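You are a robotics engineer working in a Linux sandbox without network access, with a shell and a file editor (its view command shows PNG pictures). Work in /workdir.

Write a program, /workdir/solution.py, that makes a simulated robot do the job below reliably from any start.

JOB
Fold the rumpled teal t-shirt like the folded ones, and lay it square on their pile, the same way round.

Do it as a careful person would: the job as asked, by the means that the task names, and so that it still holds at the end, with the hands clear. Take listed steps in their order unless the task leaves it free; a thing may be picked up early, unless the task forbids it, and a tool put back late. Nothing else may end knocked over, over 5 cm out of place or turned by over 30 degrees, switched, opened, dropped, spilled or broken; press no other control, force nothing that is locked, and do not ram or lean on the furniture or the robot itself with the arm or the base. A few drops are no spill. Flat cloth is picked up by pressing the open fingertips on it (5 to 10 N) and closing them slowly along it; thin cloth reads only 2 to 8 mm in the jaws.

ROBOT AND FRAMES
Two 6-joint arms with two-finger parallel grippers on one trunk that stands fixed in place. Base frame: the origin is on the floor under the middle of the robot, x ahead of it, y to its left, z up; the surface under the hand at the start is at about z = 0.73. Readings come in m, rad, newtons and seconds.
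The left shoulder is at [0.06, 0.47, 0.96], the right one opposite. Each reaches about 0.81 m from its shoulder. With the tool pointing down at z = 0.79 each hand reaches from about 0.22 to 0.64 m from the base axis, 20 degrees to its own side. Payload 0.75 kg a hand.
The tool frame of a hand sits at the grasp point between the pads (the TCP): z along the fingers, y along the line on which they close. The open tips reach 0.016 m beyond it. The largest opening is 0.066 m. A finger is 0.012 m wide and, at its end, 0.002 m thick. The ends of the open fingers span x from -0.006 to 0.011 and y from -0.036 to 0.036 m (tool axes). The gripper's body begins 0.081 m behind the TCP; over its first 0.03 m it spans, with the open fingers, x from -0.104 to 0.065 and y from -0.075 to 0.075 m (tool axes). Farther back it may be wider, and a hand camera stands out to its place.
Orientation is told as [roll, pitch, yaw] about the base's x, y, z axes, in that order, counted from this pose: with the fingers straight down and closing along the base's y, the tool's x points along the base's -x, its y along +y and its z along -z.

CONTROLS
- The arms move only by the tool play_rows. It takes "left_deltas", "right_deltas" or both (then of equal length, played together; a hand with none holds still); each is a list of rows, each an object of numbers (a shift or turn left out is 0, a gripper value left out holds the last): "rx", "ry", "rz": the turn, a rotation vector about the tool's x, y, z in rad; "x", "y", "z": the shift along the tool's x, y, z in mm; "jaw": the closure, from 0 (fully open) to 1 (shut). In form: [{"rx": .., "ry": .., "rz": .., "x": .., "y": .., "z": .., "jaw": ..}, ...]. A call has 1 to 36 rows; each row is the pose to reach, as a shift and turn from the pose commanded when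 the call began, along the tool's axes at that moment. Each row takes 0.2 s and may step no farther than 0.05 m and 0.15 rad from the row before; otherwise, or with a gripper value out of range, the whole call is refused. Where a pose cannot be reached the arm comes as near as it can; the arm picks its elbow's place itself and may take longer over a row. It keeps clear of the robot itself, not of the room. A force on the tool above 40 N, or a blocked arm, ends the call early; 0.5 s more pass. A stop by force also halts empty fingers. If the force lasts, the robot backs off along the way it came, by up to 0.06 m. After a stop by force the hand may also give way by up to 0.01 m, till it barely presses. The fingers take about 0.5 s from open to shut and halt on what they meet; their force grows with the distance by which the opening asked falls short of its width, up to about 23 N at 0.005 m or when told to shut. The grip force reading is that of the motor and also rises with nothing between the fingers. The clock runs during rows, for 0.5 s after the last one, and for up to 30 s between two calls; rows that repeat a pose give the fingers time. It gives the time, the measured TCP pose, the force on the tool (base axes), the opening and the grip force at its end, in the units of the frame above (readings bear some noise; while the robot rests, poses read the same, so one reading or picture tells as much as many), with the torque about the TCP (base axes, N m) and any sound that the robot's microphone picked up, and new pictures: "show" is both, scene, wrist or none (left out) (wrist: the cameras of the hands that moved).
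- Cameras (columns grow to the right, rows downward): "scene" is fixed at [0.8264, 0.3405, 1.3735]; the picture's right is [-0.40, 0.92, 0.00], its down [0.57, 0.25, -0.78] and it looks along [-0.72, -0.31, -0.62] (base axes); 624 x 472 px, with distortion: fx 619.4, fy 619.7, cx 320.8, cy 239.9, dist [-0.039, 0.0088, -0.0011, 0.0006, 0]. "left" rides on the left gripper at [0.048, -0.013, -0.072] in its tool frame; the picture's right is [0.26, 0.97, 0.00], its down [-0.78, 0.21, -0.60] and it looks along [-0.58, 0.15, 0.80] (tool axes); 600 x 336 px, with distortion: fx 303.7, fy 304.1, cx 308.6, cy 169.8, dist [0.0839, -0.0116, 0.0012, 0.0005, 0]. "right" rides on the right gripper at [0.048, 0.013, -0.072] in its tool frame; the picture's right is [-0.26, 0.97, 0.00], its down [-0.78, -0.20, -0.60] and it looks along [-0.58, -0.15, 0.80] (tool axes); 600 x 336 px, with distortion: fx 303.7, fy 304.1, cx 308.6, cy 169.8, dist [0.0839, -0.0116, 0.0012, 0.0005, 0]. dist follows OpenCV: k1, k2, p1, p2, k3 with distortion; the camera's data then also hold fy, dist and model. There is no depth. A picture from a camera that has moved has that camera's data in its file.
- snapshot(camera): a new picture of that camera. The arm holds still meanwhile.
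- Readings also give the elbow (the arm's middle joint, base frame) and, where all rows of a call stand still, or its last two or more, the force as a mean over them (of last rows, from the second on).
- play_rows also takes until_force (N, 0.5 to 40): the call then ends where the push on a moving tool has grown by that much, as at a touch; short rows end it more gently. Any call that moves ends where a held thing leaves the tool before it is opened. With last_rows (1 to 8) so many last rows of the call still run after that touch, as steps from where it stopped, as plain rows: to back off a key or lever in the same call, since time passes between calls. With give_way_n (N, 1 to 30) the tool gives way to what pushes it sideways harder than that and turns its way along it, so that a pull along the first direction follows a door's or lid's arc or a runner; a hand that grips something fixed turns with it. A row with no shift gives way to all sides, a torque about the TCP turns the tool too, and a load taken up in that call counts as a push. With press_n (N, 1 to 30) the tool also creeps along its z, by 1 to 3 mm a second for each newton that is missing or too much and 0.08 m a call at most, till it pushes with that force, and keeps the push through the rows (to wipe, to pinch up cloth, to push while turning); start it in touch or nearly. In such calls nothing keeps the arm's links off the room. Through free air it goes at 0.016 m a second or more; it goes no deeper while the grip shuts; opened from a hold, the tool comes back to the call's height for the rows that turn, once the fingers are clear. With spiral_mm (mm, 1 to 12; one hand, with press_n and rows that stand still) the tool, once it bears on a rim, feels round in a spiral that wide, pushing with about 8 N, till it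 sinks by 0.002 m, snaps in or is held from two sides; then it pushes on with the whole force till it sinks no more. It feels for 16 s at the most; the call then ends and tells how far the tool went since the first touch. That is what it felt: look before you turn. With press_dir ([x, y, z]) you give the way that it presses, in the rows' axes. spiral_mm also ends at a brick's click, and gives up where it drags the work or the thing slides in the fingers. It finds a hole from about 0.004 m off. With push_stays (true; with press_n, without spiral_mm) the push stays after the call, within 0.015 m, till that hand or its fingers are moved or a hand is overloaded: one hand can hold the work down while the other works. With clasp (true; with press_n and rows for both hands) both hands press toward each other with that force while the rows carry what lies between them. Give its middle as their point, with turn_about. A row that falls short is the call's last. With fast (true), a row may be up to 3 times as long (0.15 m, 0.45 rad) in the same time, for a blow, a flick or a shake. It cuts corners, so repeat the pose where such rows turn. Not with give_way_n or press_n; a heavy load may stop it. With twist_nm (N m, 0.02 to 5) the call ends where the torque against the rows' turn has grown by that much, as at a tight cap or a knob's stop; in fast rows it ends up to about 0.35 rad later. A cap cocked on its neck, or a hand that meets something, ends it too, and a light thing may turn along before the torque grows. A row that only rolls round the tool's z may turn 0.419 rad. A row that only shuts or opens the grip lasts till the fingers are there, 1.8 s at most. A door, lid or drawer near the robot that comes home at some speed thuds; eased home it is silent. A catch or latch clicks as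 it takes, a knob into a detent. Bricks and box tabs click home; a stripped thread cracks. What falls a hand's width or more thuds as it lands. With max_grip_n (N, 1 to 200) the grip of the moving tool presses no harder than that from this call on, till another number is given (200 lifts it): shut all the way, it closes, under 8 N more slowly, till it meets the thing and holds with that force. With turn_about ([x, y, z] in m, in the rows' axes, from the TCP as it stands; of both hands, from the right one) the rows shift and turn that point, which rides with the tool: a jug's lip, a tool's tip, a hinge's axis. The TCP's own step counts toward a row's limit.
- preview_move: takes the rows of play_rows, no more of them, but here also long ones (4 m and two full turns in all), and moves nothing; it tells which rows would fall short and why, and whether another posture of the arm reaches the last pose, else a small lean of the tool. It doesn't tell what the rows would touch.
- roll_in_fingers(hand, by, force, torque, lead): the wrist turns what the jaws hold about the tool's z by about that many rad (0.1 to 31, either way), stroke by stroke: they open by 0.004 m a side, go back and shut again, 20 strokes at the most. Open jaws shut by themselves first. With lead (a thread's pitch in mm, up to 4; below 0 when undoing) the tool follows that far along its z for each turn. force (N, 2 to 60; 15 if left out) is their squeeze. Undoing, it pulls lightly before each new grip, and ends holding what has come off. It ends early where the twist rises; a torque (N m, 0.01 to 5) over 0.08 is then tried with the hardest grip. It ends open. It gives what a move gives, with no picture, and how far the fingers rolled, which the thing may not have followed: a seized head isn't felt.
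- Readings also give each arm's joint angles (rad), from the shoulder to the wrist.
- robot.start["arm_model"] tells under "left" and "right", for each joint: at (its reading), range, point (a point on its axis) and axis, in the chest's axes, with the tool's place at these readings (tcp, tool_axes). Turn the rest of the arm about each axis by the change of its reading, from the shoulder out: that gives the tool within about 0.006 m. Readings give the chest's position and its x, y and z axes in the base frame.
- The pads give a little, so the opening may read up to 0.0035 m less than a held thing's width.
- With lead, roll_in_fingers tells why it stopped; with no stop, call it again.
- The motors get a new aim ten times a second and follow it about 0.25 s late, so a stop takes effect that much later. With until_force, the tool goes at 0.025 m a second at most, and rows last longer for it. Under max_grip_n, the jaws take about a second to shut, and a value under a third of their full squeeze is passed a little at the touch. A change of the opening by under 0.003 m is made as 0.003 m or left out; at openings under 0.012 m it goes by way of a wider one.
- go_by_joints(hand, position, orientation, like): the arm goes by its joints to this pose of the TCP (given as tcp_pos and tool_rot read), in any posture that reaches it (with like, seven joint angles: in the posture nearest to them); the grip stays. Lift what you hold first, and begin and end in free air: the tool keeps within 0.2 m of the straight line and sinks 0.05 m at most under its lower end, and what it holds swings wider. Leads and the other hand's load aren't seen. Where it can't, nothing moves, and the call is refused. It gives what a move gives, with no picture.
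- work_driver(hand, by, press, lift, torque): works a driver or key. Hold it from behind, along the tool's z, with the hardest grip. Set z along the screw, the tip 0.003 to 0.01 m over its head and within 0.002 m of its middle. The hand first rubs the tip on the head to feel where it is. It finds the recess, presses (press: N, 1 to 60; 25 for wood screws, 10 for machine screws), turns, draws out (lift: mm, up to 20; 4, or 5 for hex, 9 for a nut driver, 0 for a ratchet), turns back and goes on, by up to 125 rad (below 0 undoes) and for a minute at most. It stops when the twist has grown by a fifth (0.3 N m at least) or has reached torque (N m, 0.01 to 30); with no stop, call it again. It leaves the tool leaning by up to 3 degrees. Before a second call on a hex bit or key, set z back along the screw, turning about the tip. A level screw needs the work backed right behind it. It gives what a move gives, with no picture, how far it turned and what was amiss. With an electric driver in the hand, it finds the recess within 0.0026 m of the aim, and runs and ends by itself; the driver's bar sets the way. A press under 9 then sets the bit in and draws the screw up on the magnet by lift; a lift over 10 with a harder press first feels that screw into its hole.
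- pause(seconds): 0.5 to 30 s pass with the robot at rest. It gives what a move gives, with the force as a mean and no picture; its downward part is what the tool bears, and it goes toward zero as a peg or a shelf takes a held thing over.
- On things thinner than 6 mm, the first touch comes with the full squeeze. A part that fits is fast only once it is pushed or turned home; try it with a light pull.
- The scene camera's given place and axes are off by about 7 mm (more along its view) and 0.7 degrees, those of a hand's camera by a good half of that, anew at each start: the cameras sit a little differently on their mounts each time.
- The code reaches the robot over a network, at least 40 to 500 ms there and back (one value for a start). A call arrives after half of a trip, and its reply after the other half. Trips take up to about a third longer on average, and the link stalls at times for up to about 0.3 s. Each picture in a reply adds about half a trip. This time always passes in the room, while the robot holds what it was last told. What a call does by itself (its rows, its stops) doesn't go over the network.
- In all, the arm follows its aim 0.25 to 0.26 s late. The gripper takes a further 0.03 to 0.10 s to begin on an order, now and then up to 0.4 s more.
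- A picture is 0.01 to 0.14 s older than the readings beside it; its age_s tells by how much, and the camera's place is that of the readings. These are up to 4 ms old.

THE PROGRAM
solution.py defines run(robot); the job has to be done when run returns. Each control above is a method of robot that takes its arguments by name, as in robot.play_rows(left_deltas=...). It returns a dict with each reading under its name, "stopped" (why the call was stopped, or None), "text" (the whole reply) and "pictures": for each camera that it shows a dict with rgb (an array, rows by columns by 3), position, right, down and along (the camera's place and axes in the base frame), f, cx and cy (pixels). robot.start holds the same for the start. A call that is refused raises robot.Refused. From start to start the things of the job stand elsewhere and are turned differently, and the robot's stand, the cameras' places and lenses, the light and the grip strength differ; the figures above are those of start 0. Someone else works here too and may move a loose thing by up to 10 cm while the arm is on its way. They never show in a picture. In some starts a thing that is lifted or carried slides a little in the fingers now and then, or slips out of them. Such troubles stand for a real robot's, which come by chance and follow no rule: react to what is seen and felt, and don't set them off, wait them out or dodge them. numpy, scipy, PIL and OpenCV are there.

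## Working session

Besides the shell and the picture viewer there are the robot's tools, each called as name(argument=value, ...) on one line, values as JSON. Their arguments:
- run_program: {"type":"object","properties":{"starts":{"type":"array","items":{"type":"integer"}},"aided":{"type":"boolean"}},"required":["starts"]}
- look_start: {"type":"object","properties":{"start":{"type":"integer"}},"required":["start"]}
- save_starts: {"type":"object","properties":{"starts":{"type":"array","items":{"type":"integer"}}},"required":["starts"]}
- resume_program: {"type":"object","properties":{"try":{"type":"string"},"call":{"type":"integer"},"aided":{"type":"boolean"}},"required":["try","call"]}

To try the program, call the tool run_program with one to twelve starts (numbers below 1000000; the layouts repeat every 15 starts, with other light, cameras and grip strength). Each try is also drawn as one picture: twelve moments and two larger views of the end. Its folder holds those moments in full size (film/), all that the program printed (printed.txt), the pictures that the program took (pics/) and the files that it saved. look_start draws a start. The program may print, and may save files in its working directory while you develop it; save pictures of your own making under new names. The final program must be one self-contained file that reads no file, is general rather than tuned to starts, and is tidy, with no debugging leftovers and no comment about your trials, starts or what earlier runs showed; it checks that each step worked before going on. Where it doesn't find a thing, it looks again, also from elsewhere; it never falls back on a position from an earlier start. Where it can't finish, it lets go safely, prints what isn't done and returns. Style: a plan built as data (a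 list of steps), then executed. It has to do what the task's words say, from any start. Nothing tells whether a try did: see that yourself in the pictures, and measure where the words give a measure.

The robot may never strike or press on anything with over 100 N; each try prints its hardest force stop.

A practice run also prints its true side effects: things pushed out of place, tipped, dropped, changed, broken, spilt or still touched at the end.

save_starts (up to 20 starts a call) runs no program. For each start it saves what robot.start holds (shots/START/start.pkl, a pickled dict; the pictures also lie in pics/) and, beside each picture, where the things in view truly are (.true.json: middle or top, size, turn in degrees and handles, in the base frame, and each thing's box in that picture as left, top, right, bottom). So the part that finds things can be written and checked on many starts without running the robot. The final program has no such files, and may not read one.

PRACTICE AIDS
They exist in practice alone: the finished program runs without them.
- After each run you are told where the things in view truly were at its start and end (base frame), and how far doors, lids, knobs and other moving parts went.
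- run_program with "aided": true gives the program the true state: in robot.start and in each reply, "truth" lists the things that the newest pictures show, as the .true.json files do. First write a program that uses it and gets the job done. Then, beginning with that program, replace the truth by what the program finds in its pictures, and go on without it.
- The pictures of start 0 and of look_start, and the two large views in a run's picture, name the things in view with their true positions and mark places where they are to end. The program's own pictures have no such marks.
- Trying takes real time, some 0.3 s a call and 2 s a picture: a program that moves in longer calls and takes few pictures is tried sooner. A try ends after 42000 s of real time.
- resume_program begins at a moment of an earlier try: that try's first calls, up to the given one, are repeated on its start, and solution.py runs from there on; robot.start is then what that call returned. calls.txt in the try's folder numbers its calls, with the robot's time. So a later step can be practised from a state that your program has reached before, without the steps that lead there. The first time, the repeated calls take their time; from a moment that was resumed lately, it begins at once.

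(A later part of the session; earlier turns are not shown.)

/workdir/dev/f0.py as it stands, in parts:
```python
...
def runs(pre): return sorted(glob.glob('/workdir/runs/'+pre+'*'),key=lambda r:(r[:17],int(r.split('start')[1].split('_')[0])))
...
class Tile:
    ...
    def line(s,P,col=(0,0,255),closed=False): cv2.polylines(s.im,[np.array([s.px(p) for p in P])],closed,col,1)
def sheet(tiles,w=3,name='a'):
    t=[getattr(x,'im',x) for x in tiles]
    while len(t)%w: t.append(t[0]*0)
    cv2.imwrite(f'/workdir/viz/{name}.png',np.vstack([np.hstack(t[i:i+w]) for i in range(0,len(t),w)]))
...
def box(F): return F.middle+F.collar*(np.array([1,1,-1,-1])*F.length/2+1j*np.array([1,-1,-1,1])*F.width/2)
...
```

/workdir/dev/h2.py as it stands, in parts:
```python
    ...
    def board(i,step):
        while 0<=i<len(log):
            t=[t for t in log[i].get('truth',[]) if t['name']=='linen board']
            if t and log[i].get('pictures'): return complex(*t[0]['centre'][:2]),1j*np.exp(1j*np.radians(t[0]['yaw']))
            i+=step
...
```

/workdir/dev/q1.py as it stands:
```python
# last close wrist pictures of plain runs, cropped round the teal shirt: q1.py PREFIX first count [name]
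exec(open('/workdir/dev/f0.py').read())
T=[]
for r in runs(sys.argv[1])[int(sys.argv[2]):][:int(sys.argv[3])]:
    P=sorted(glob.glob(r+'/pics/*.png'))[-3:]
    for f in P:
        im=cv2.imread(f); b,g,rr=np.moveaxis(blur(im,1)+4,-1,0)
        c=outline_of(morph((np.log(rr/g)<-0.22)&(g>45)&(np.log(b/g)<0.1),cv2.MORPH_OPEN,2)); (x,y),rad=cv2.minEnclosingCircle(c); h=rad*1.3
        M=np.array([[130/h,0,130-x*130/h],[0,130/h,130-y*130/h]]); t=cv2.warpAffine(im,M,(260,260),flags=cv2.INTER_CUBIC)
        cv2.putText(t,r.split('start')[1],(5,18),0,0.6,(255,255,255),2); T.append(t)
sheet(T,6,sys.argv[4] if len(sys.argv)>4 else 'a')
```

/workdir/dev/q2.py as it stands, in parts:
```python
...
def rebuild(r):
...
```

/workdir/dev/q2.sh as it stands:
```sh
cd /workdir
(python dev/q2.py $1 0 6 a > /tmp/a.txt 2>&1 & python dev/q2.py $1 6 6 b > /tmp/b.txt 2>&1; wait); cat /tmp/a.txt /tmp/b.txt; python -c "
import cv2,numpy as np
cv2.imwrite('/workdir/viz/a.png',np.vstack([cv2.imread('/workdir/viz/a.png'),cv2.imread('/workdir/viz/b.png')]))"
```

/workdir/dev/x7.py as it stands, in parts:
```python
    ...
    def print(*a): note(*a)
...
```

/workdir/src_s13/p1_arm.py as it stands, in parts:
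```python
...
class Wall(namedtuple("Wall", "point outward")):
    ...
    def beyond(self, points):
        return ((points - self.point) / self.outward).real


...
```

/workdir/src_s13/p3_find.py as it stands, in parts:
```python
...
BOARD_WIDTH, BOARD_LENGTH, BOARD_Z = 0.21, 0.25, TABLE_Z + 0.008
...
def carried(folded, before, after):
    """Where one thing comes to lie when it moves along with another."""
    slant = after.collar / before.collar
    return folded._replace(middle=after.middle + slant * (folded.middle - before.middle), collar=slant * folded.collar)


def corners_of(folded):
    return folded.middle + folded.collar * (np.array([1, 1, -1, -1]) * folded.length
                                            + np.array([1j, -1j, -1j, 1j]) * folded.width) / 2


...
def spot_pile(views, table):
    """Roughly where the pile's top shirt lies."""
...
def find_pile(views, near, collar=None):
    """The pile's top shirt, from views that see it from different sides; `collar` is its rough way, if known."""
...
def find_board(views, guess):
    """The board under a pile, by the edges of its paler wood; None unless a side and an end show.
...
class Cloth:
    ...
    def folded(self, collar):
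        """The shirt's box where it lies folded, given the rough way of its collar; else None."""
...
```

View /workdir/viz/a.png

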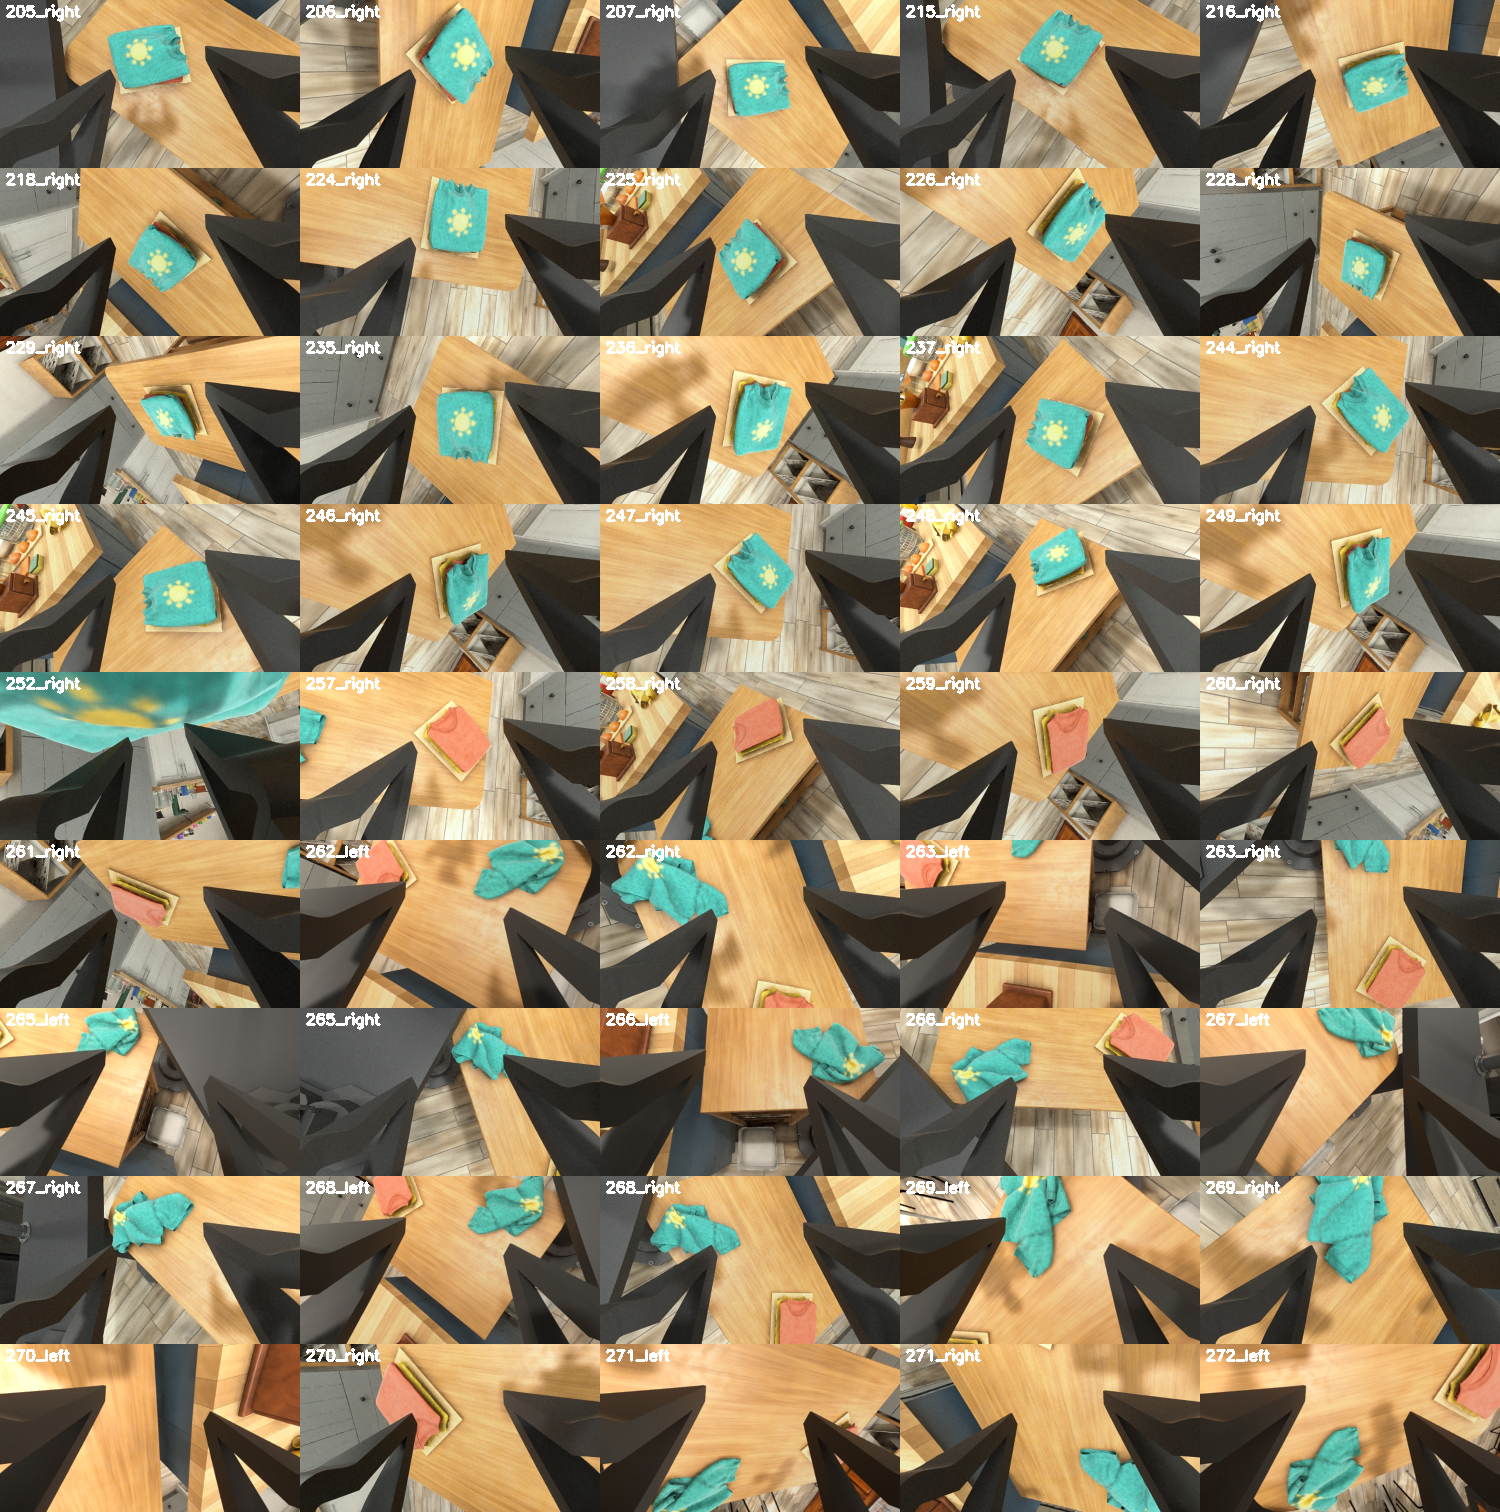

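```bash
cd /workdir; cat > dev/q5.py <<'EOF'
exec(open('/workdir/dev/q2.py').read().split("if __name__")[0])
r=runs('049_start229')[0]
F,view,table,V,n=rebuild(r); near=spot_pile(V,table); W=[view(f) for f in F[26:29]]
num=[int(os.path.basename(f).split('_')[0]) for f in F]
def P(*ks): return [view(f) for f,k in zip(F,num) if k in ks]
def s(f): return f and '%s %.0fdeg %.0fx%.0f'%(np.round(f.middle,3),np.degrees(np.angle(f.collar)),f.width*1e3,f.length*1e3)
home=find_pile(W,near); bh=find_board(W,home._replace(width=BOARD_WIDTH,length=BOARD_LENGTH)); print('home',s(home),'board',s(bh))
W=P(137,138,139); pile=find_pile(W,spot_pile(W,table)); board=find_board(W,carried(bh,home,pile)); print('station',s(pile),s(board),np.round((pile.middle-board.middle)/board.collar,3),np.round((home.middle-bh.middle)/bh.collar,3))
T=[]; last=None
def show(W,pile,board,z,label):
    t=Tile(W,pile.middle,0.2,z,370,label); t.line(box(pile._replace(width=0.189,length=0.229)),(0,0,255),True); u=Tile(W,pile.middle,0.2,BOARD_Z,370,label); u.line(box(board),(255,0,0),True); u.line(box(bh),(0,0,0),True); T.extend([t,u])
for ks in [(176,177,178),(190,191,192),(194,195,196),(205,206,207),(215,216,218),(224,225,226,228,229),(235,236,237),(244,245,246),(247,248,249)]:
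    W=P(*ks); C=_Cloth(W,table,0.798); K=C.folded(pile.collar)
    if ks[0]>192 and ks[0]!=247: new=carried(pile,last,K); guess=carried(board,pile,new); pile=new; b=find_board(W,guess); board=b or guess
    else: b=find_board(W,board)
    last=K; miss=(corners_of(K)-corners_of(pile._replace(width=0.189,length=0.229)))/pile.collar
    print(ks[0],'pkg',s(K),'out %.0f'%(beyond(K,C.outline).max()*1e3),'pile',s(pile),'board',s(b),np.round(miss*1e3),'rel',np.round((pile.middle-board.middle)/board.collar,3))
    if ks[0] in (190,224,244,247): show(W,pile,board,0.798,str(ks[0]))
single=[k for k in num if num.count(k)==1 and k>256]; print(single[:60])
for ks in [(257,258,259),tuple(single[5:8]),tuple(single[-3:])]:
    W=P(*ks); p=find_pile(W,pile.middle,pile.collar); b=find_board(W,carried(board,pile,p)); print(ks,s(p),s(b),b and np.round((p.middle-b.middle)/b.collar,3),b and abs(b.middle-bh.middle),abs(p.middle-home.middle))
    if ks[0]!=257: show(W,p,b or board,0.775,str(ks[0]))
sheet(T,4)
EOF
python dev/q5.py
```

```text
home (0.795-0.357j) 46deg 171x214 board (0.797-0.347j) 44deg 210x250
station (0.375-0.112j) -16deg 179x216 (0.379-0.107j) -16deg 210x250 (-0.002-0.006j) (-0.008-0.006j)
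176 pkg (0.368-0.109j) -11deg 183x218 out 4 pile (0.375-0.112j) -16deg 179x216 board (0.379-0.107j) -16deg 210x250 [-22. +8.j  -4.+14.j   8. -6.j -10.-13.j] rel (-0.002-0.006j)
190 pkg (0.371-0.108j) -11deg 184x227 out 2 pile (0.375-0.112j) -16deg 179x216 board (0.381-0.107j) -16deg 210x250 [-17.+12.j   3.+18.j   6. -6.j -13.-12.j] rel (-0.002-0.006j)
194 pkg (0.372-0.108j) -10deg 184x227 out 3 pile (0.376-0.112j) -16deg 179x216 board (0.38-0.107j) -16deg 210x250 [-16.+12.j   3.+18.j   6. -6.j -13.-12.j] rel (-0.002-0.006j)
205 pkg (0.44-0.038j) 6deg 184x219 out 2 pile (0.445-0.041j) -0deg 179x216 board (0.453-0.033j) 1deg 210x250 [-20.+11.j  -1.+18.j  10. -5.j  -9.-12.j] rel (-0.008-0.008j)
215 pkg (0.546-0.124j) -44deg 216x181 out 3 pile (0.547-0.13j) -49deg 179x216 board (0.555-0.139j) -47deg 210x250 [-41.+25.j -18. -0.j  30.-19.j   8. +6.j] rel (-0.012+0.001j)
224 pkg (0.624-0.223j) -39deg 214x183 out 5 pile (0.625-0.229j) -45deg 179x216 board (0.637-0.243j) -43deg 210x250 [-40.+24.j -17. +1.j  29.-19.j   7. +5.j] rel (-0.019+0.002j)
235 pkg (0.692-0.289j) -10deg 216x184 out 6 pile (0.696-0.293j) -16deg 179x216 board (0.723-0.262j) -14deg 210x250 [-40.+25.j -17. -0.j  29.-20.j   7. +6.j] rel (-0.019-0.037j)
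244 pkg (0.781-0.322j) 12deg 222x181 out 11 pile (0.786-0.325j) 6deg 179x216 board (0.8-0.288j) 10deg 210x250 [-41.+28.j -18. -4.j  31.-23.j   7. +9.j] rel (-0.02-0.034j)
247 pkg (0.779-0.322j) 13deg 221x184 out 9 pile (0.786-0.325j) 6deg 179x216 board (0.8-0.288j) 10deg 210x250 [-43.+30.j -16. -0.j  30.-22.j   3. +8.j] rel (-0.02-0.034j)
[257, 258, 259, 260, 261, 278, 280, 281, 287, 288, 289, 296, 297, 298, 304, 305, 306, 323, 324, 325, 342, 344, 345, 362, 363, 364, 381, 382, 383, 399, 401, 402, 418, 419, 420, 437, 438, 439, 456, 457, 458, 475, 476, 477, 494, 495, 496, 512, 513, 514, 531, 532, 533, 550, 551, 552, 568, 569, 570, 587]
(257, 258, 259) (0.794-0.317j) -82deg 173x209 (0.783-0.312j) -80deg 210x250 (0.006+0.01j) 0.03692333862952802 0.04029588309616185
(278, 280, 281) (0.791-0.319j) -82deg 172x211 (0.785-0.311j) -80deg 210x250 (0.009+0.005j) 0.038014821351800565 0.03845703327024659
(868, 869, 870) (0.791-0.318j) -82deg 172x209 (0.783-0.312j) -80deg 210x250 (0.007+0.007j) 0.03774201000932794 0.039208581744996904
```

View /workdir/viz/a.png

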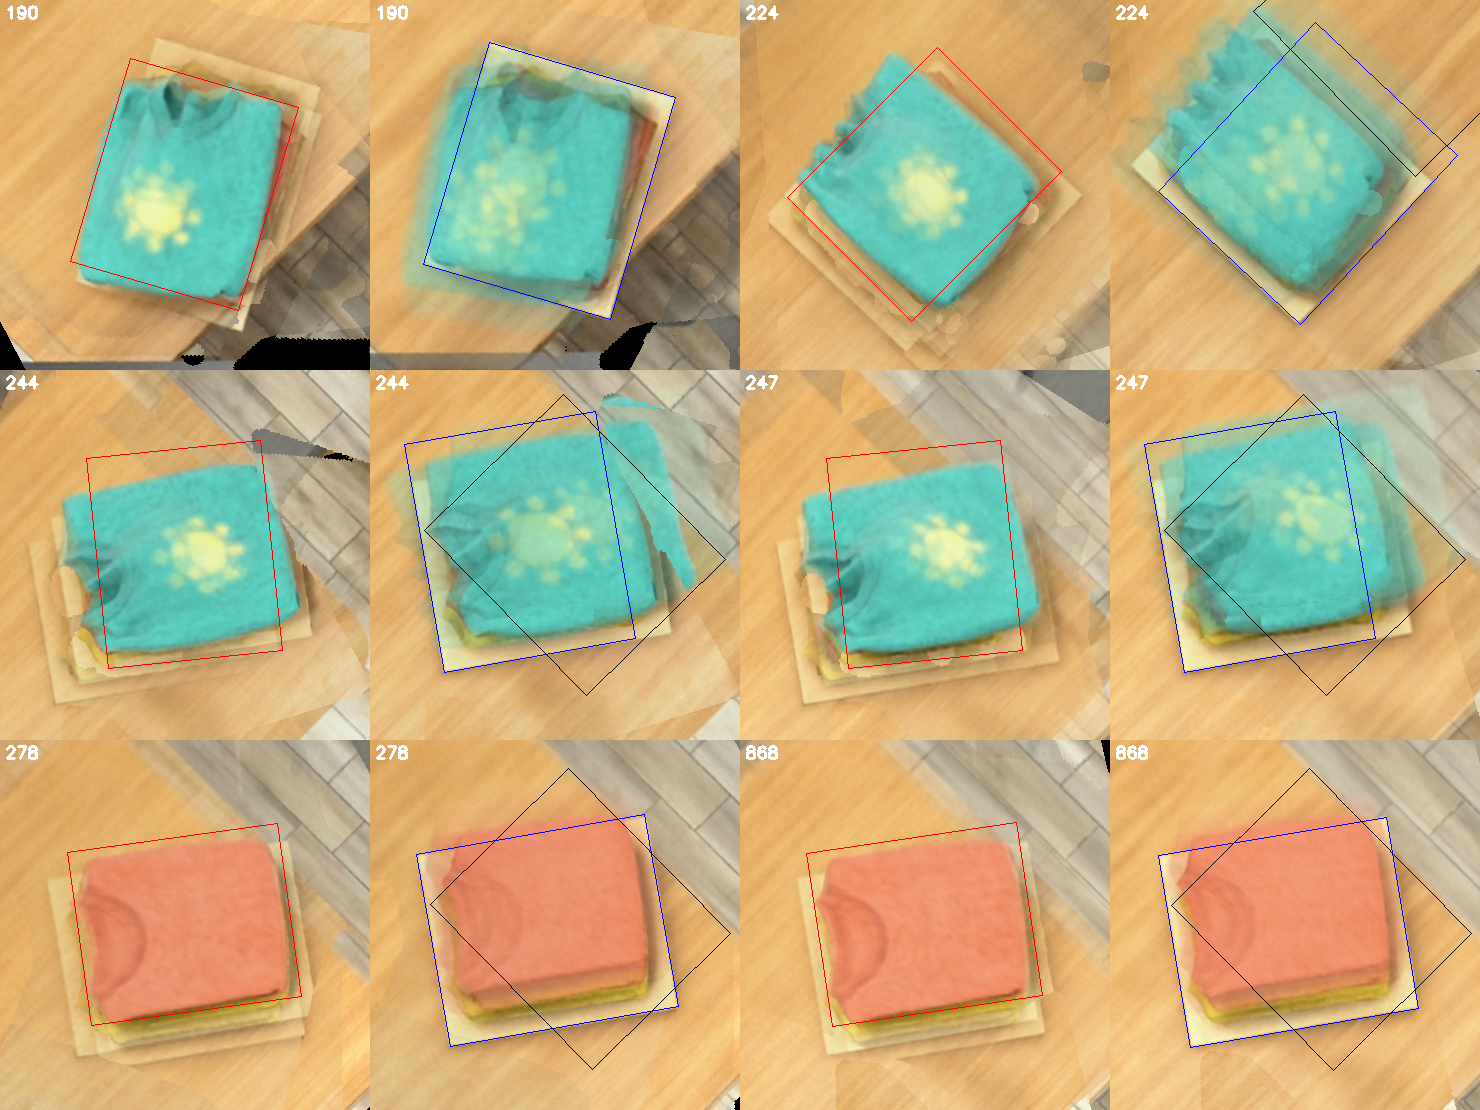

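```bash
cd /workdir; mkdir -p runs_failed; python - <<'EOF'
s=open('/workdir/dev/q2.py').read()
s=s.replace("    F,view,table,V,n=rebuild(r); near=","    if 'Done:' not in open(r+'/printed.txt').read(): T.append(np.zeros((380,380,3),np.uint8)); continue\n    F,view,table,V,n=rebuild(r); near=")
open('/workdir/dev/q2.py','w').write(s)
EOF
rmdir runs_failed; bash dev/q2.sh 049; cp viz/a.png viz/c.png; python dev/q1.py 049 0 12 d
```

```text
Traceback (most recent call last):
  File "/workdir/dev/q2.py", line 21, in <module>
    F,view,table,V,n=rebuild(r); near=spot_pile(V,table); W=[view(f) for f in F[26:29]]
                                      ~~~~~~~~~^^^^^^^^^
  File "<string>", line 633, in spot_pile
TypeError: '>' not supported between instances of 'NoneType' and 'float'
232 cal 26 hem -8 neck -3 R -2 L -2 | size 182x214 turn -1 out 3 | ctr (0.779-0.386j) board 3mm 0deg pile 6mm rel (-1-4j)
235 cal 26 hem -8 neck -1 R 14 L 12 | size 203x217 turn 4 out 6 | ctr (0.472-0.408j) board 10mm -1deg pile 3mm rel (7-1j)
239 cal 26 hem 11 neck -15 R 8 L -5 | size 188x222 turn -2 out 3 | ctr (0.42-0.58j) board 4mm 1deg pile 16mm rel (12-3j)
240 cal 26 hem -1 neck -6 R 8 L 8 | size 199x219 turn 1 out 2 | ctr (0.778-0.237j) board 11mm -1deg pile 15mm rel (2-7j)
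246 cal 26 hem 3 neck -4 R 7 L -3 | size 188x225 turn -0 out 4 | ctr (0.38-0.531j) board 5mm 2deg pile 16mm rel (14-5j)
253 cal 26 hem -13 neck 4 R 12 L 3 | size 199x219 turn -1 out 3 | ctr (0.379-0.307j) board 9mm 3deg pile 6mm rel (3-0j)Traceback (most recent call last):
  File "<string>", line 3, in <module>
    cv2.imwrite('/workdir/viz/a.png',np.vstack([cv2.imread('/workdir/viz/a.png'),cv2.imread('/workdir/viz/b.png')]))
                                     ~~~~~~~~~^^^^^^^^^^^^^^^^^^^^^^^^^^^^^^^^^^^^^^^^^^^^^^^^^^^^^^^^^^^^^^^^^^^^^
    return _nx.concatenate(arrs, 0, dtype=dtype, casting=casting)
           ~~~~~~~~~~~~~~~^^^^^^^^^^^^^^^^^^^^^^^^^^^^^^^^^^^^^^^
ValueError: all the input array dimensions except for the concatenation axis must match exactly, but along dimension 1, the array at index 0 has size 1480 and the array at index 1 has size 1140
Traceback (most recent call last):
  File "/workdir/dev/q1.py", line 8, in <module>
    c=outline_of(morph((np.log(rr/g)<-0.22)&(g>45)&(np.log(b/g)<0.1),cv2.MORPH_OPEN,2)); (x,y),rad=cv2.minEnclosingCircle(c); h=rad*1.3
                                                                                                   ~~~~~~~~~~~~~~~~~~~~~~^^^
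cv2.error: OpenCV(4.12.0) /io/opencv/modules/imgproc/src/shapedescr.cpp:201: error: (-215:Assertion failed) count >= 0 && (depth == CV_32F || depth == CV_32S) in function 'minEnclosingCircle'
```

View /workdir/viz/c.png

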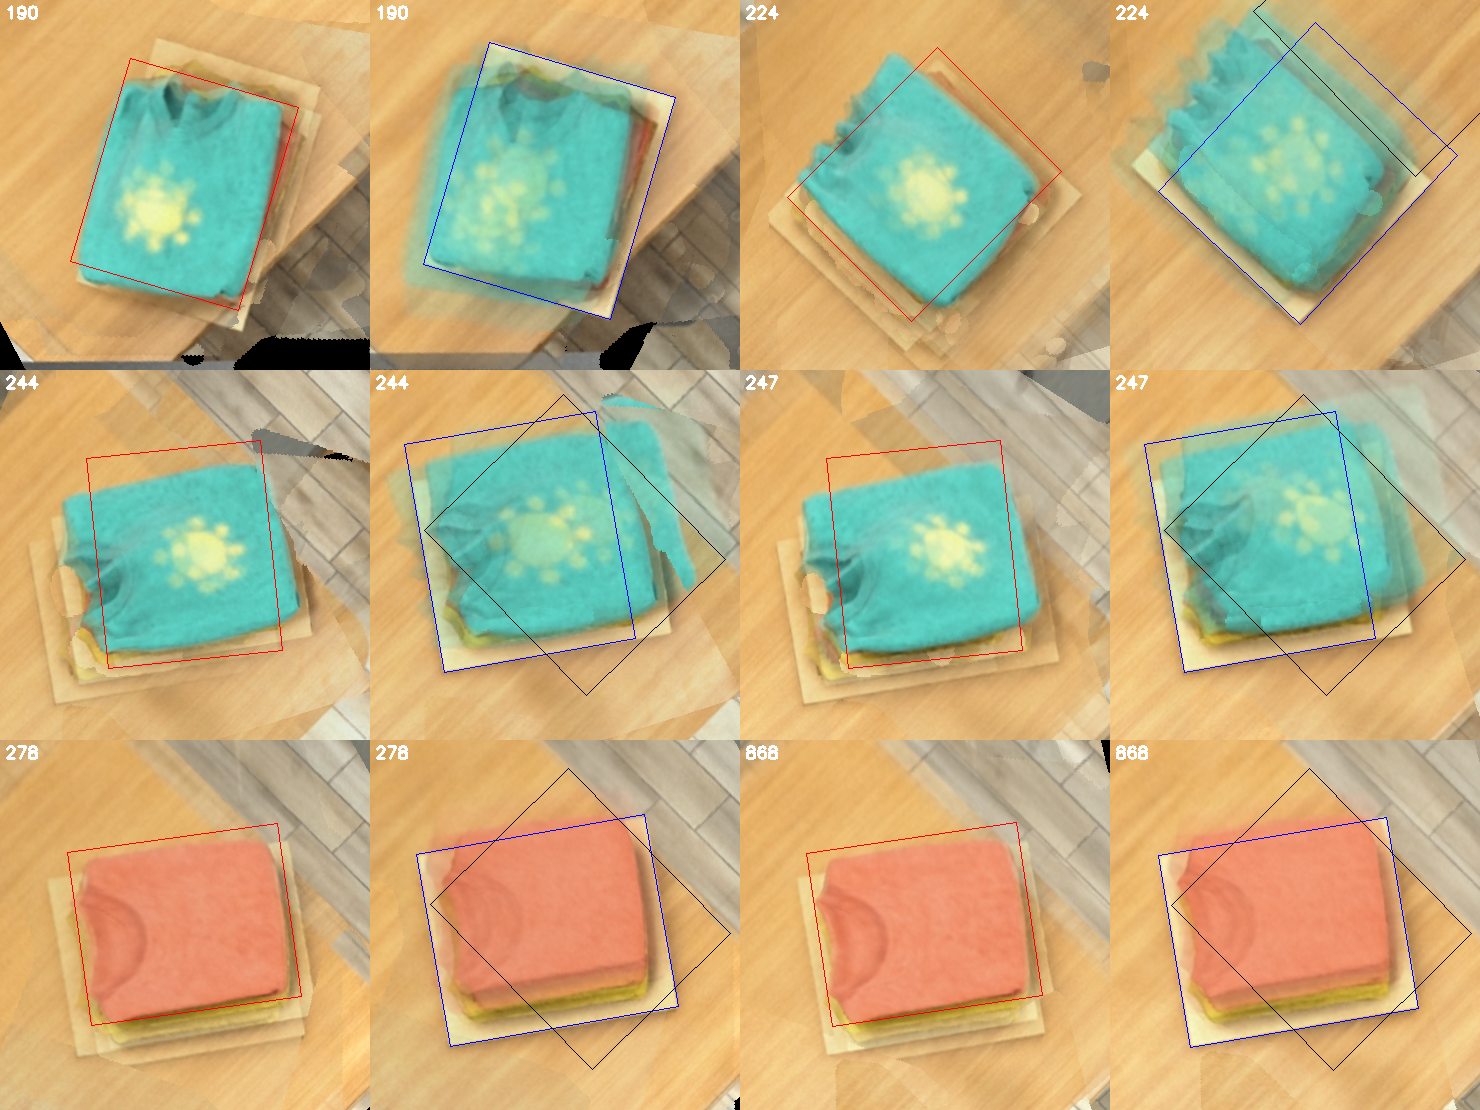

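View /workdir/viz/d.png

```text
The path /workdir/viz/d.png does not exist. Please provide a valid path.
```

```bash
cd /workdir; wc -l src/p*.py; cat src/p*.py | diff - solution.py && echo same; ls; ls dev
```

```text
   284 src/p1_arm.py
   267 src/p2_view.py
   326 src/p3_find.py
   357 src/p4_plan.py
   732 src/p5_job.py
  1966 total
same
__pycache__
dev
mont.py
pics
runs
shots
solution.py
src
src_old
src_s1
src_s10
src_s11
src_s12
src_s13
src_s2
src_s3
src_s4
src_s5
src_s6
src_s7
src_s8
src_s9
start0
viz
base0.py
base1.py
c1.py
c2.py
c3.py
cal0.py
cal1.py
cal2.py
chain.py
chain2.py
dry.py
e1.py
e2.py
e3.py
e4.py
e5.py
e6.py
e7.py
e8.py
err_31.pkl
err_46.pkl
f0.py
f1.py
f10.py
f11.py
f12.py
f13.py
f14.py
f15.py
f16.py
f17.py
f18.py
f19.py
f2.py
f20.py
f3.py
f4.py
f5.py
f6.py
f7.py
f8.py
f9.py
fake.py
fake_truth.py
g1.py
g1.sh
g10.py
g11.py
g12.py
g2.py
g3.py
g4.py
g5.py
g6.py
g7.py
g8.py
g9.py
h1.py
h2.py
h3.py
h4.py
h5.py
h6.py
h7.py
h8.py
i0.py
i1.py
i2.py
i3.py
i4.py
i5.py
j1.py
j2.py
j3.py
j4.py
j5.py
j6.py
j7.py
j8.py
k1.py
k2.py
m1.py
m2.py
m3.py
m4.py
m5.py
m6.py
m7.py
mk.sh
n1.py
n2.py
n3.py
n4.py
n5.py
n6.py
n7.py
o1.py
o2.py
o3.py
o4.py
o5.py
o6.py
o7.py
q1.py
q2.py
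q2.sh
q3.py
q4.py
q5.py
sheet.py
sub.py
t1.py
t10.py
t2.py
t3.py
t4.py
t5.py
t6.py
t7.py
t8.py
t9.py
v1.py
v10.py
v2.py
v3.py
v4.py
v5.py
v6.py
v7.py
v8.py
v9.py
vis0.py
why.py
wrap.py
x1.py
x2.py
x3.py
x4.py
x5.py
x6.py
x7.py
x8.py
x9.py
y.py
z.py
```

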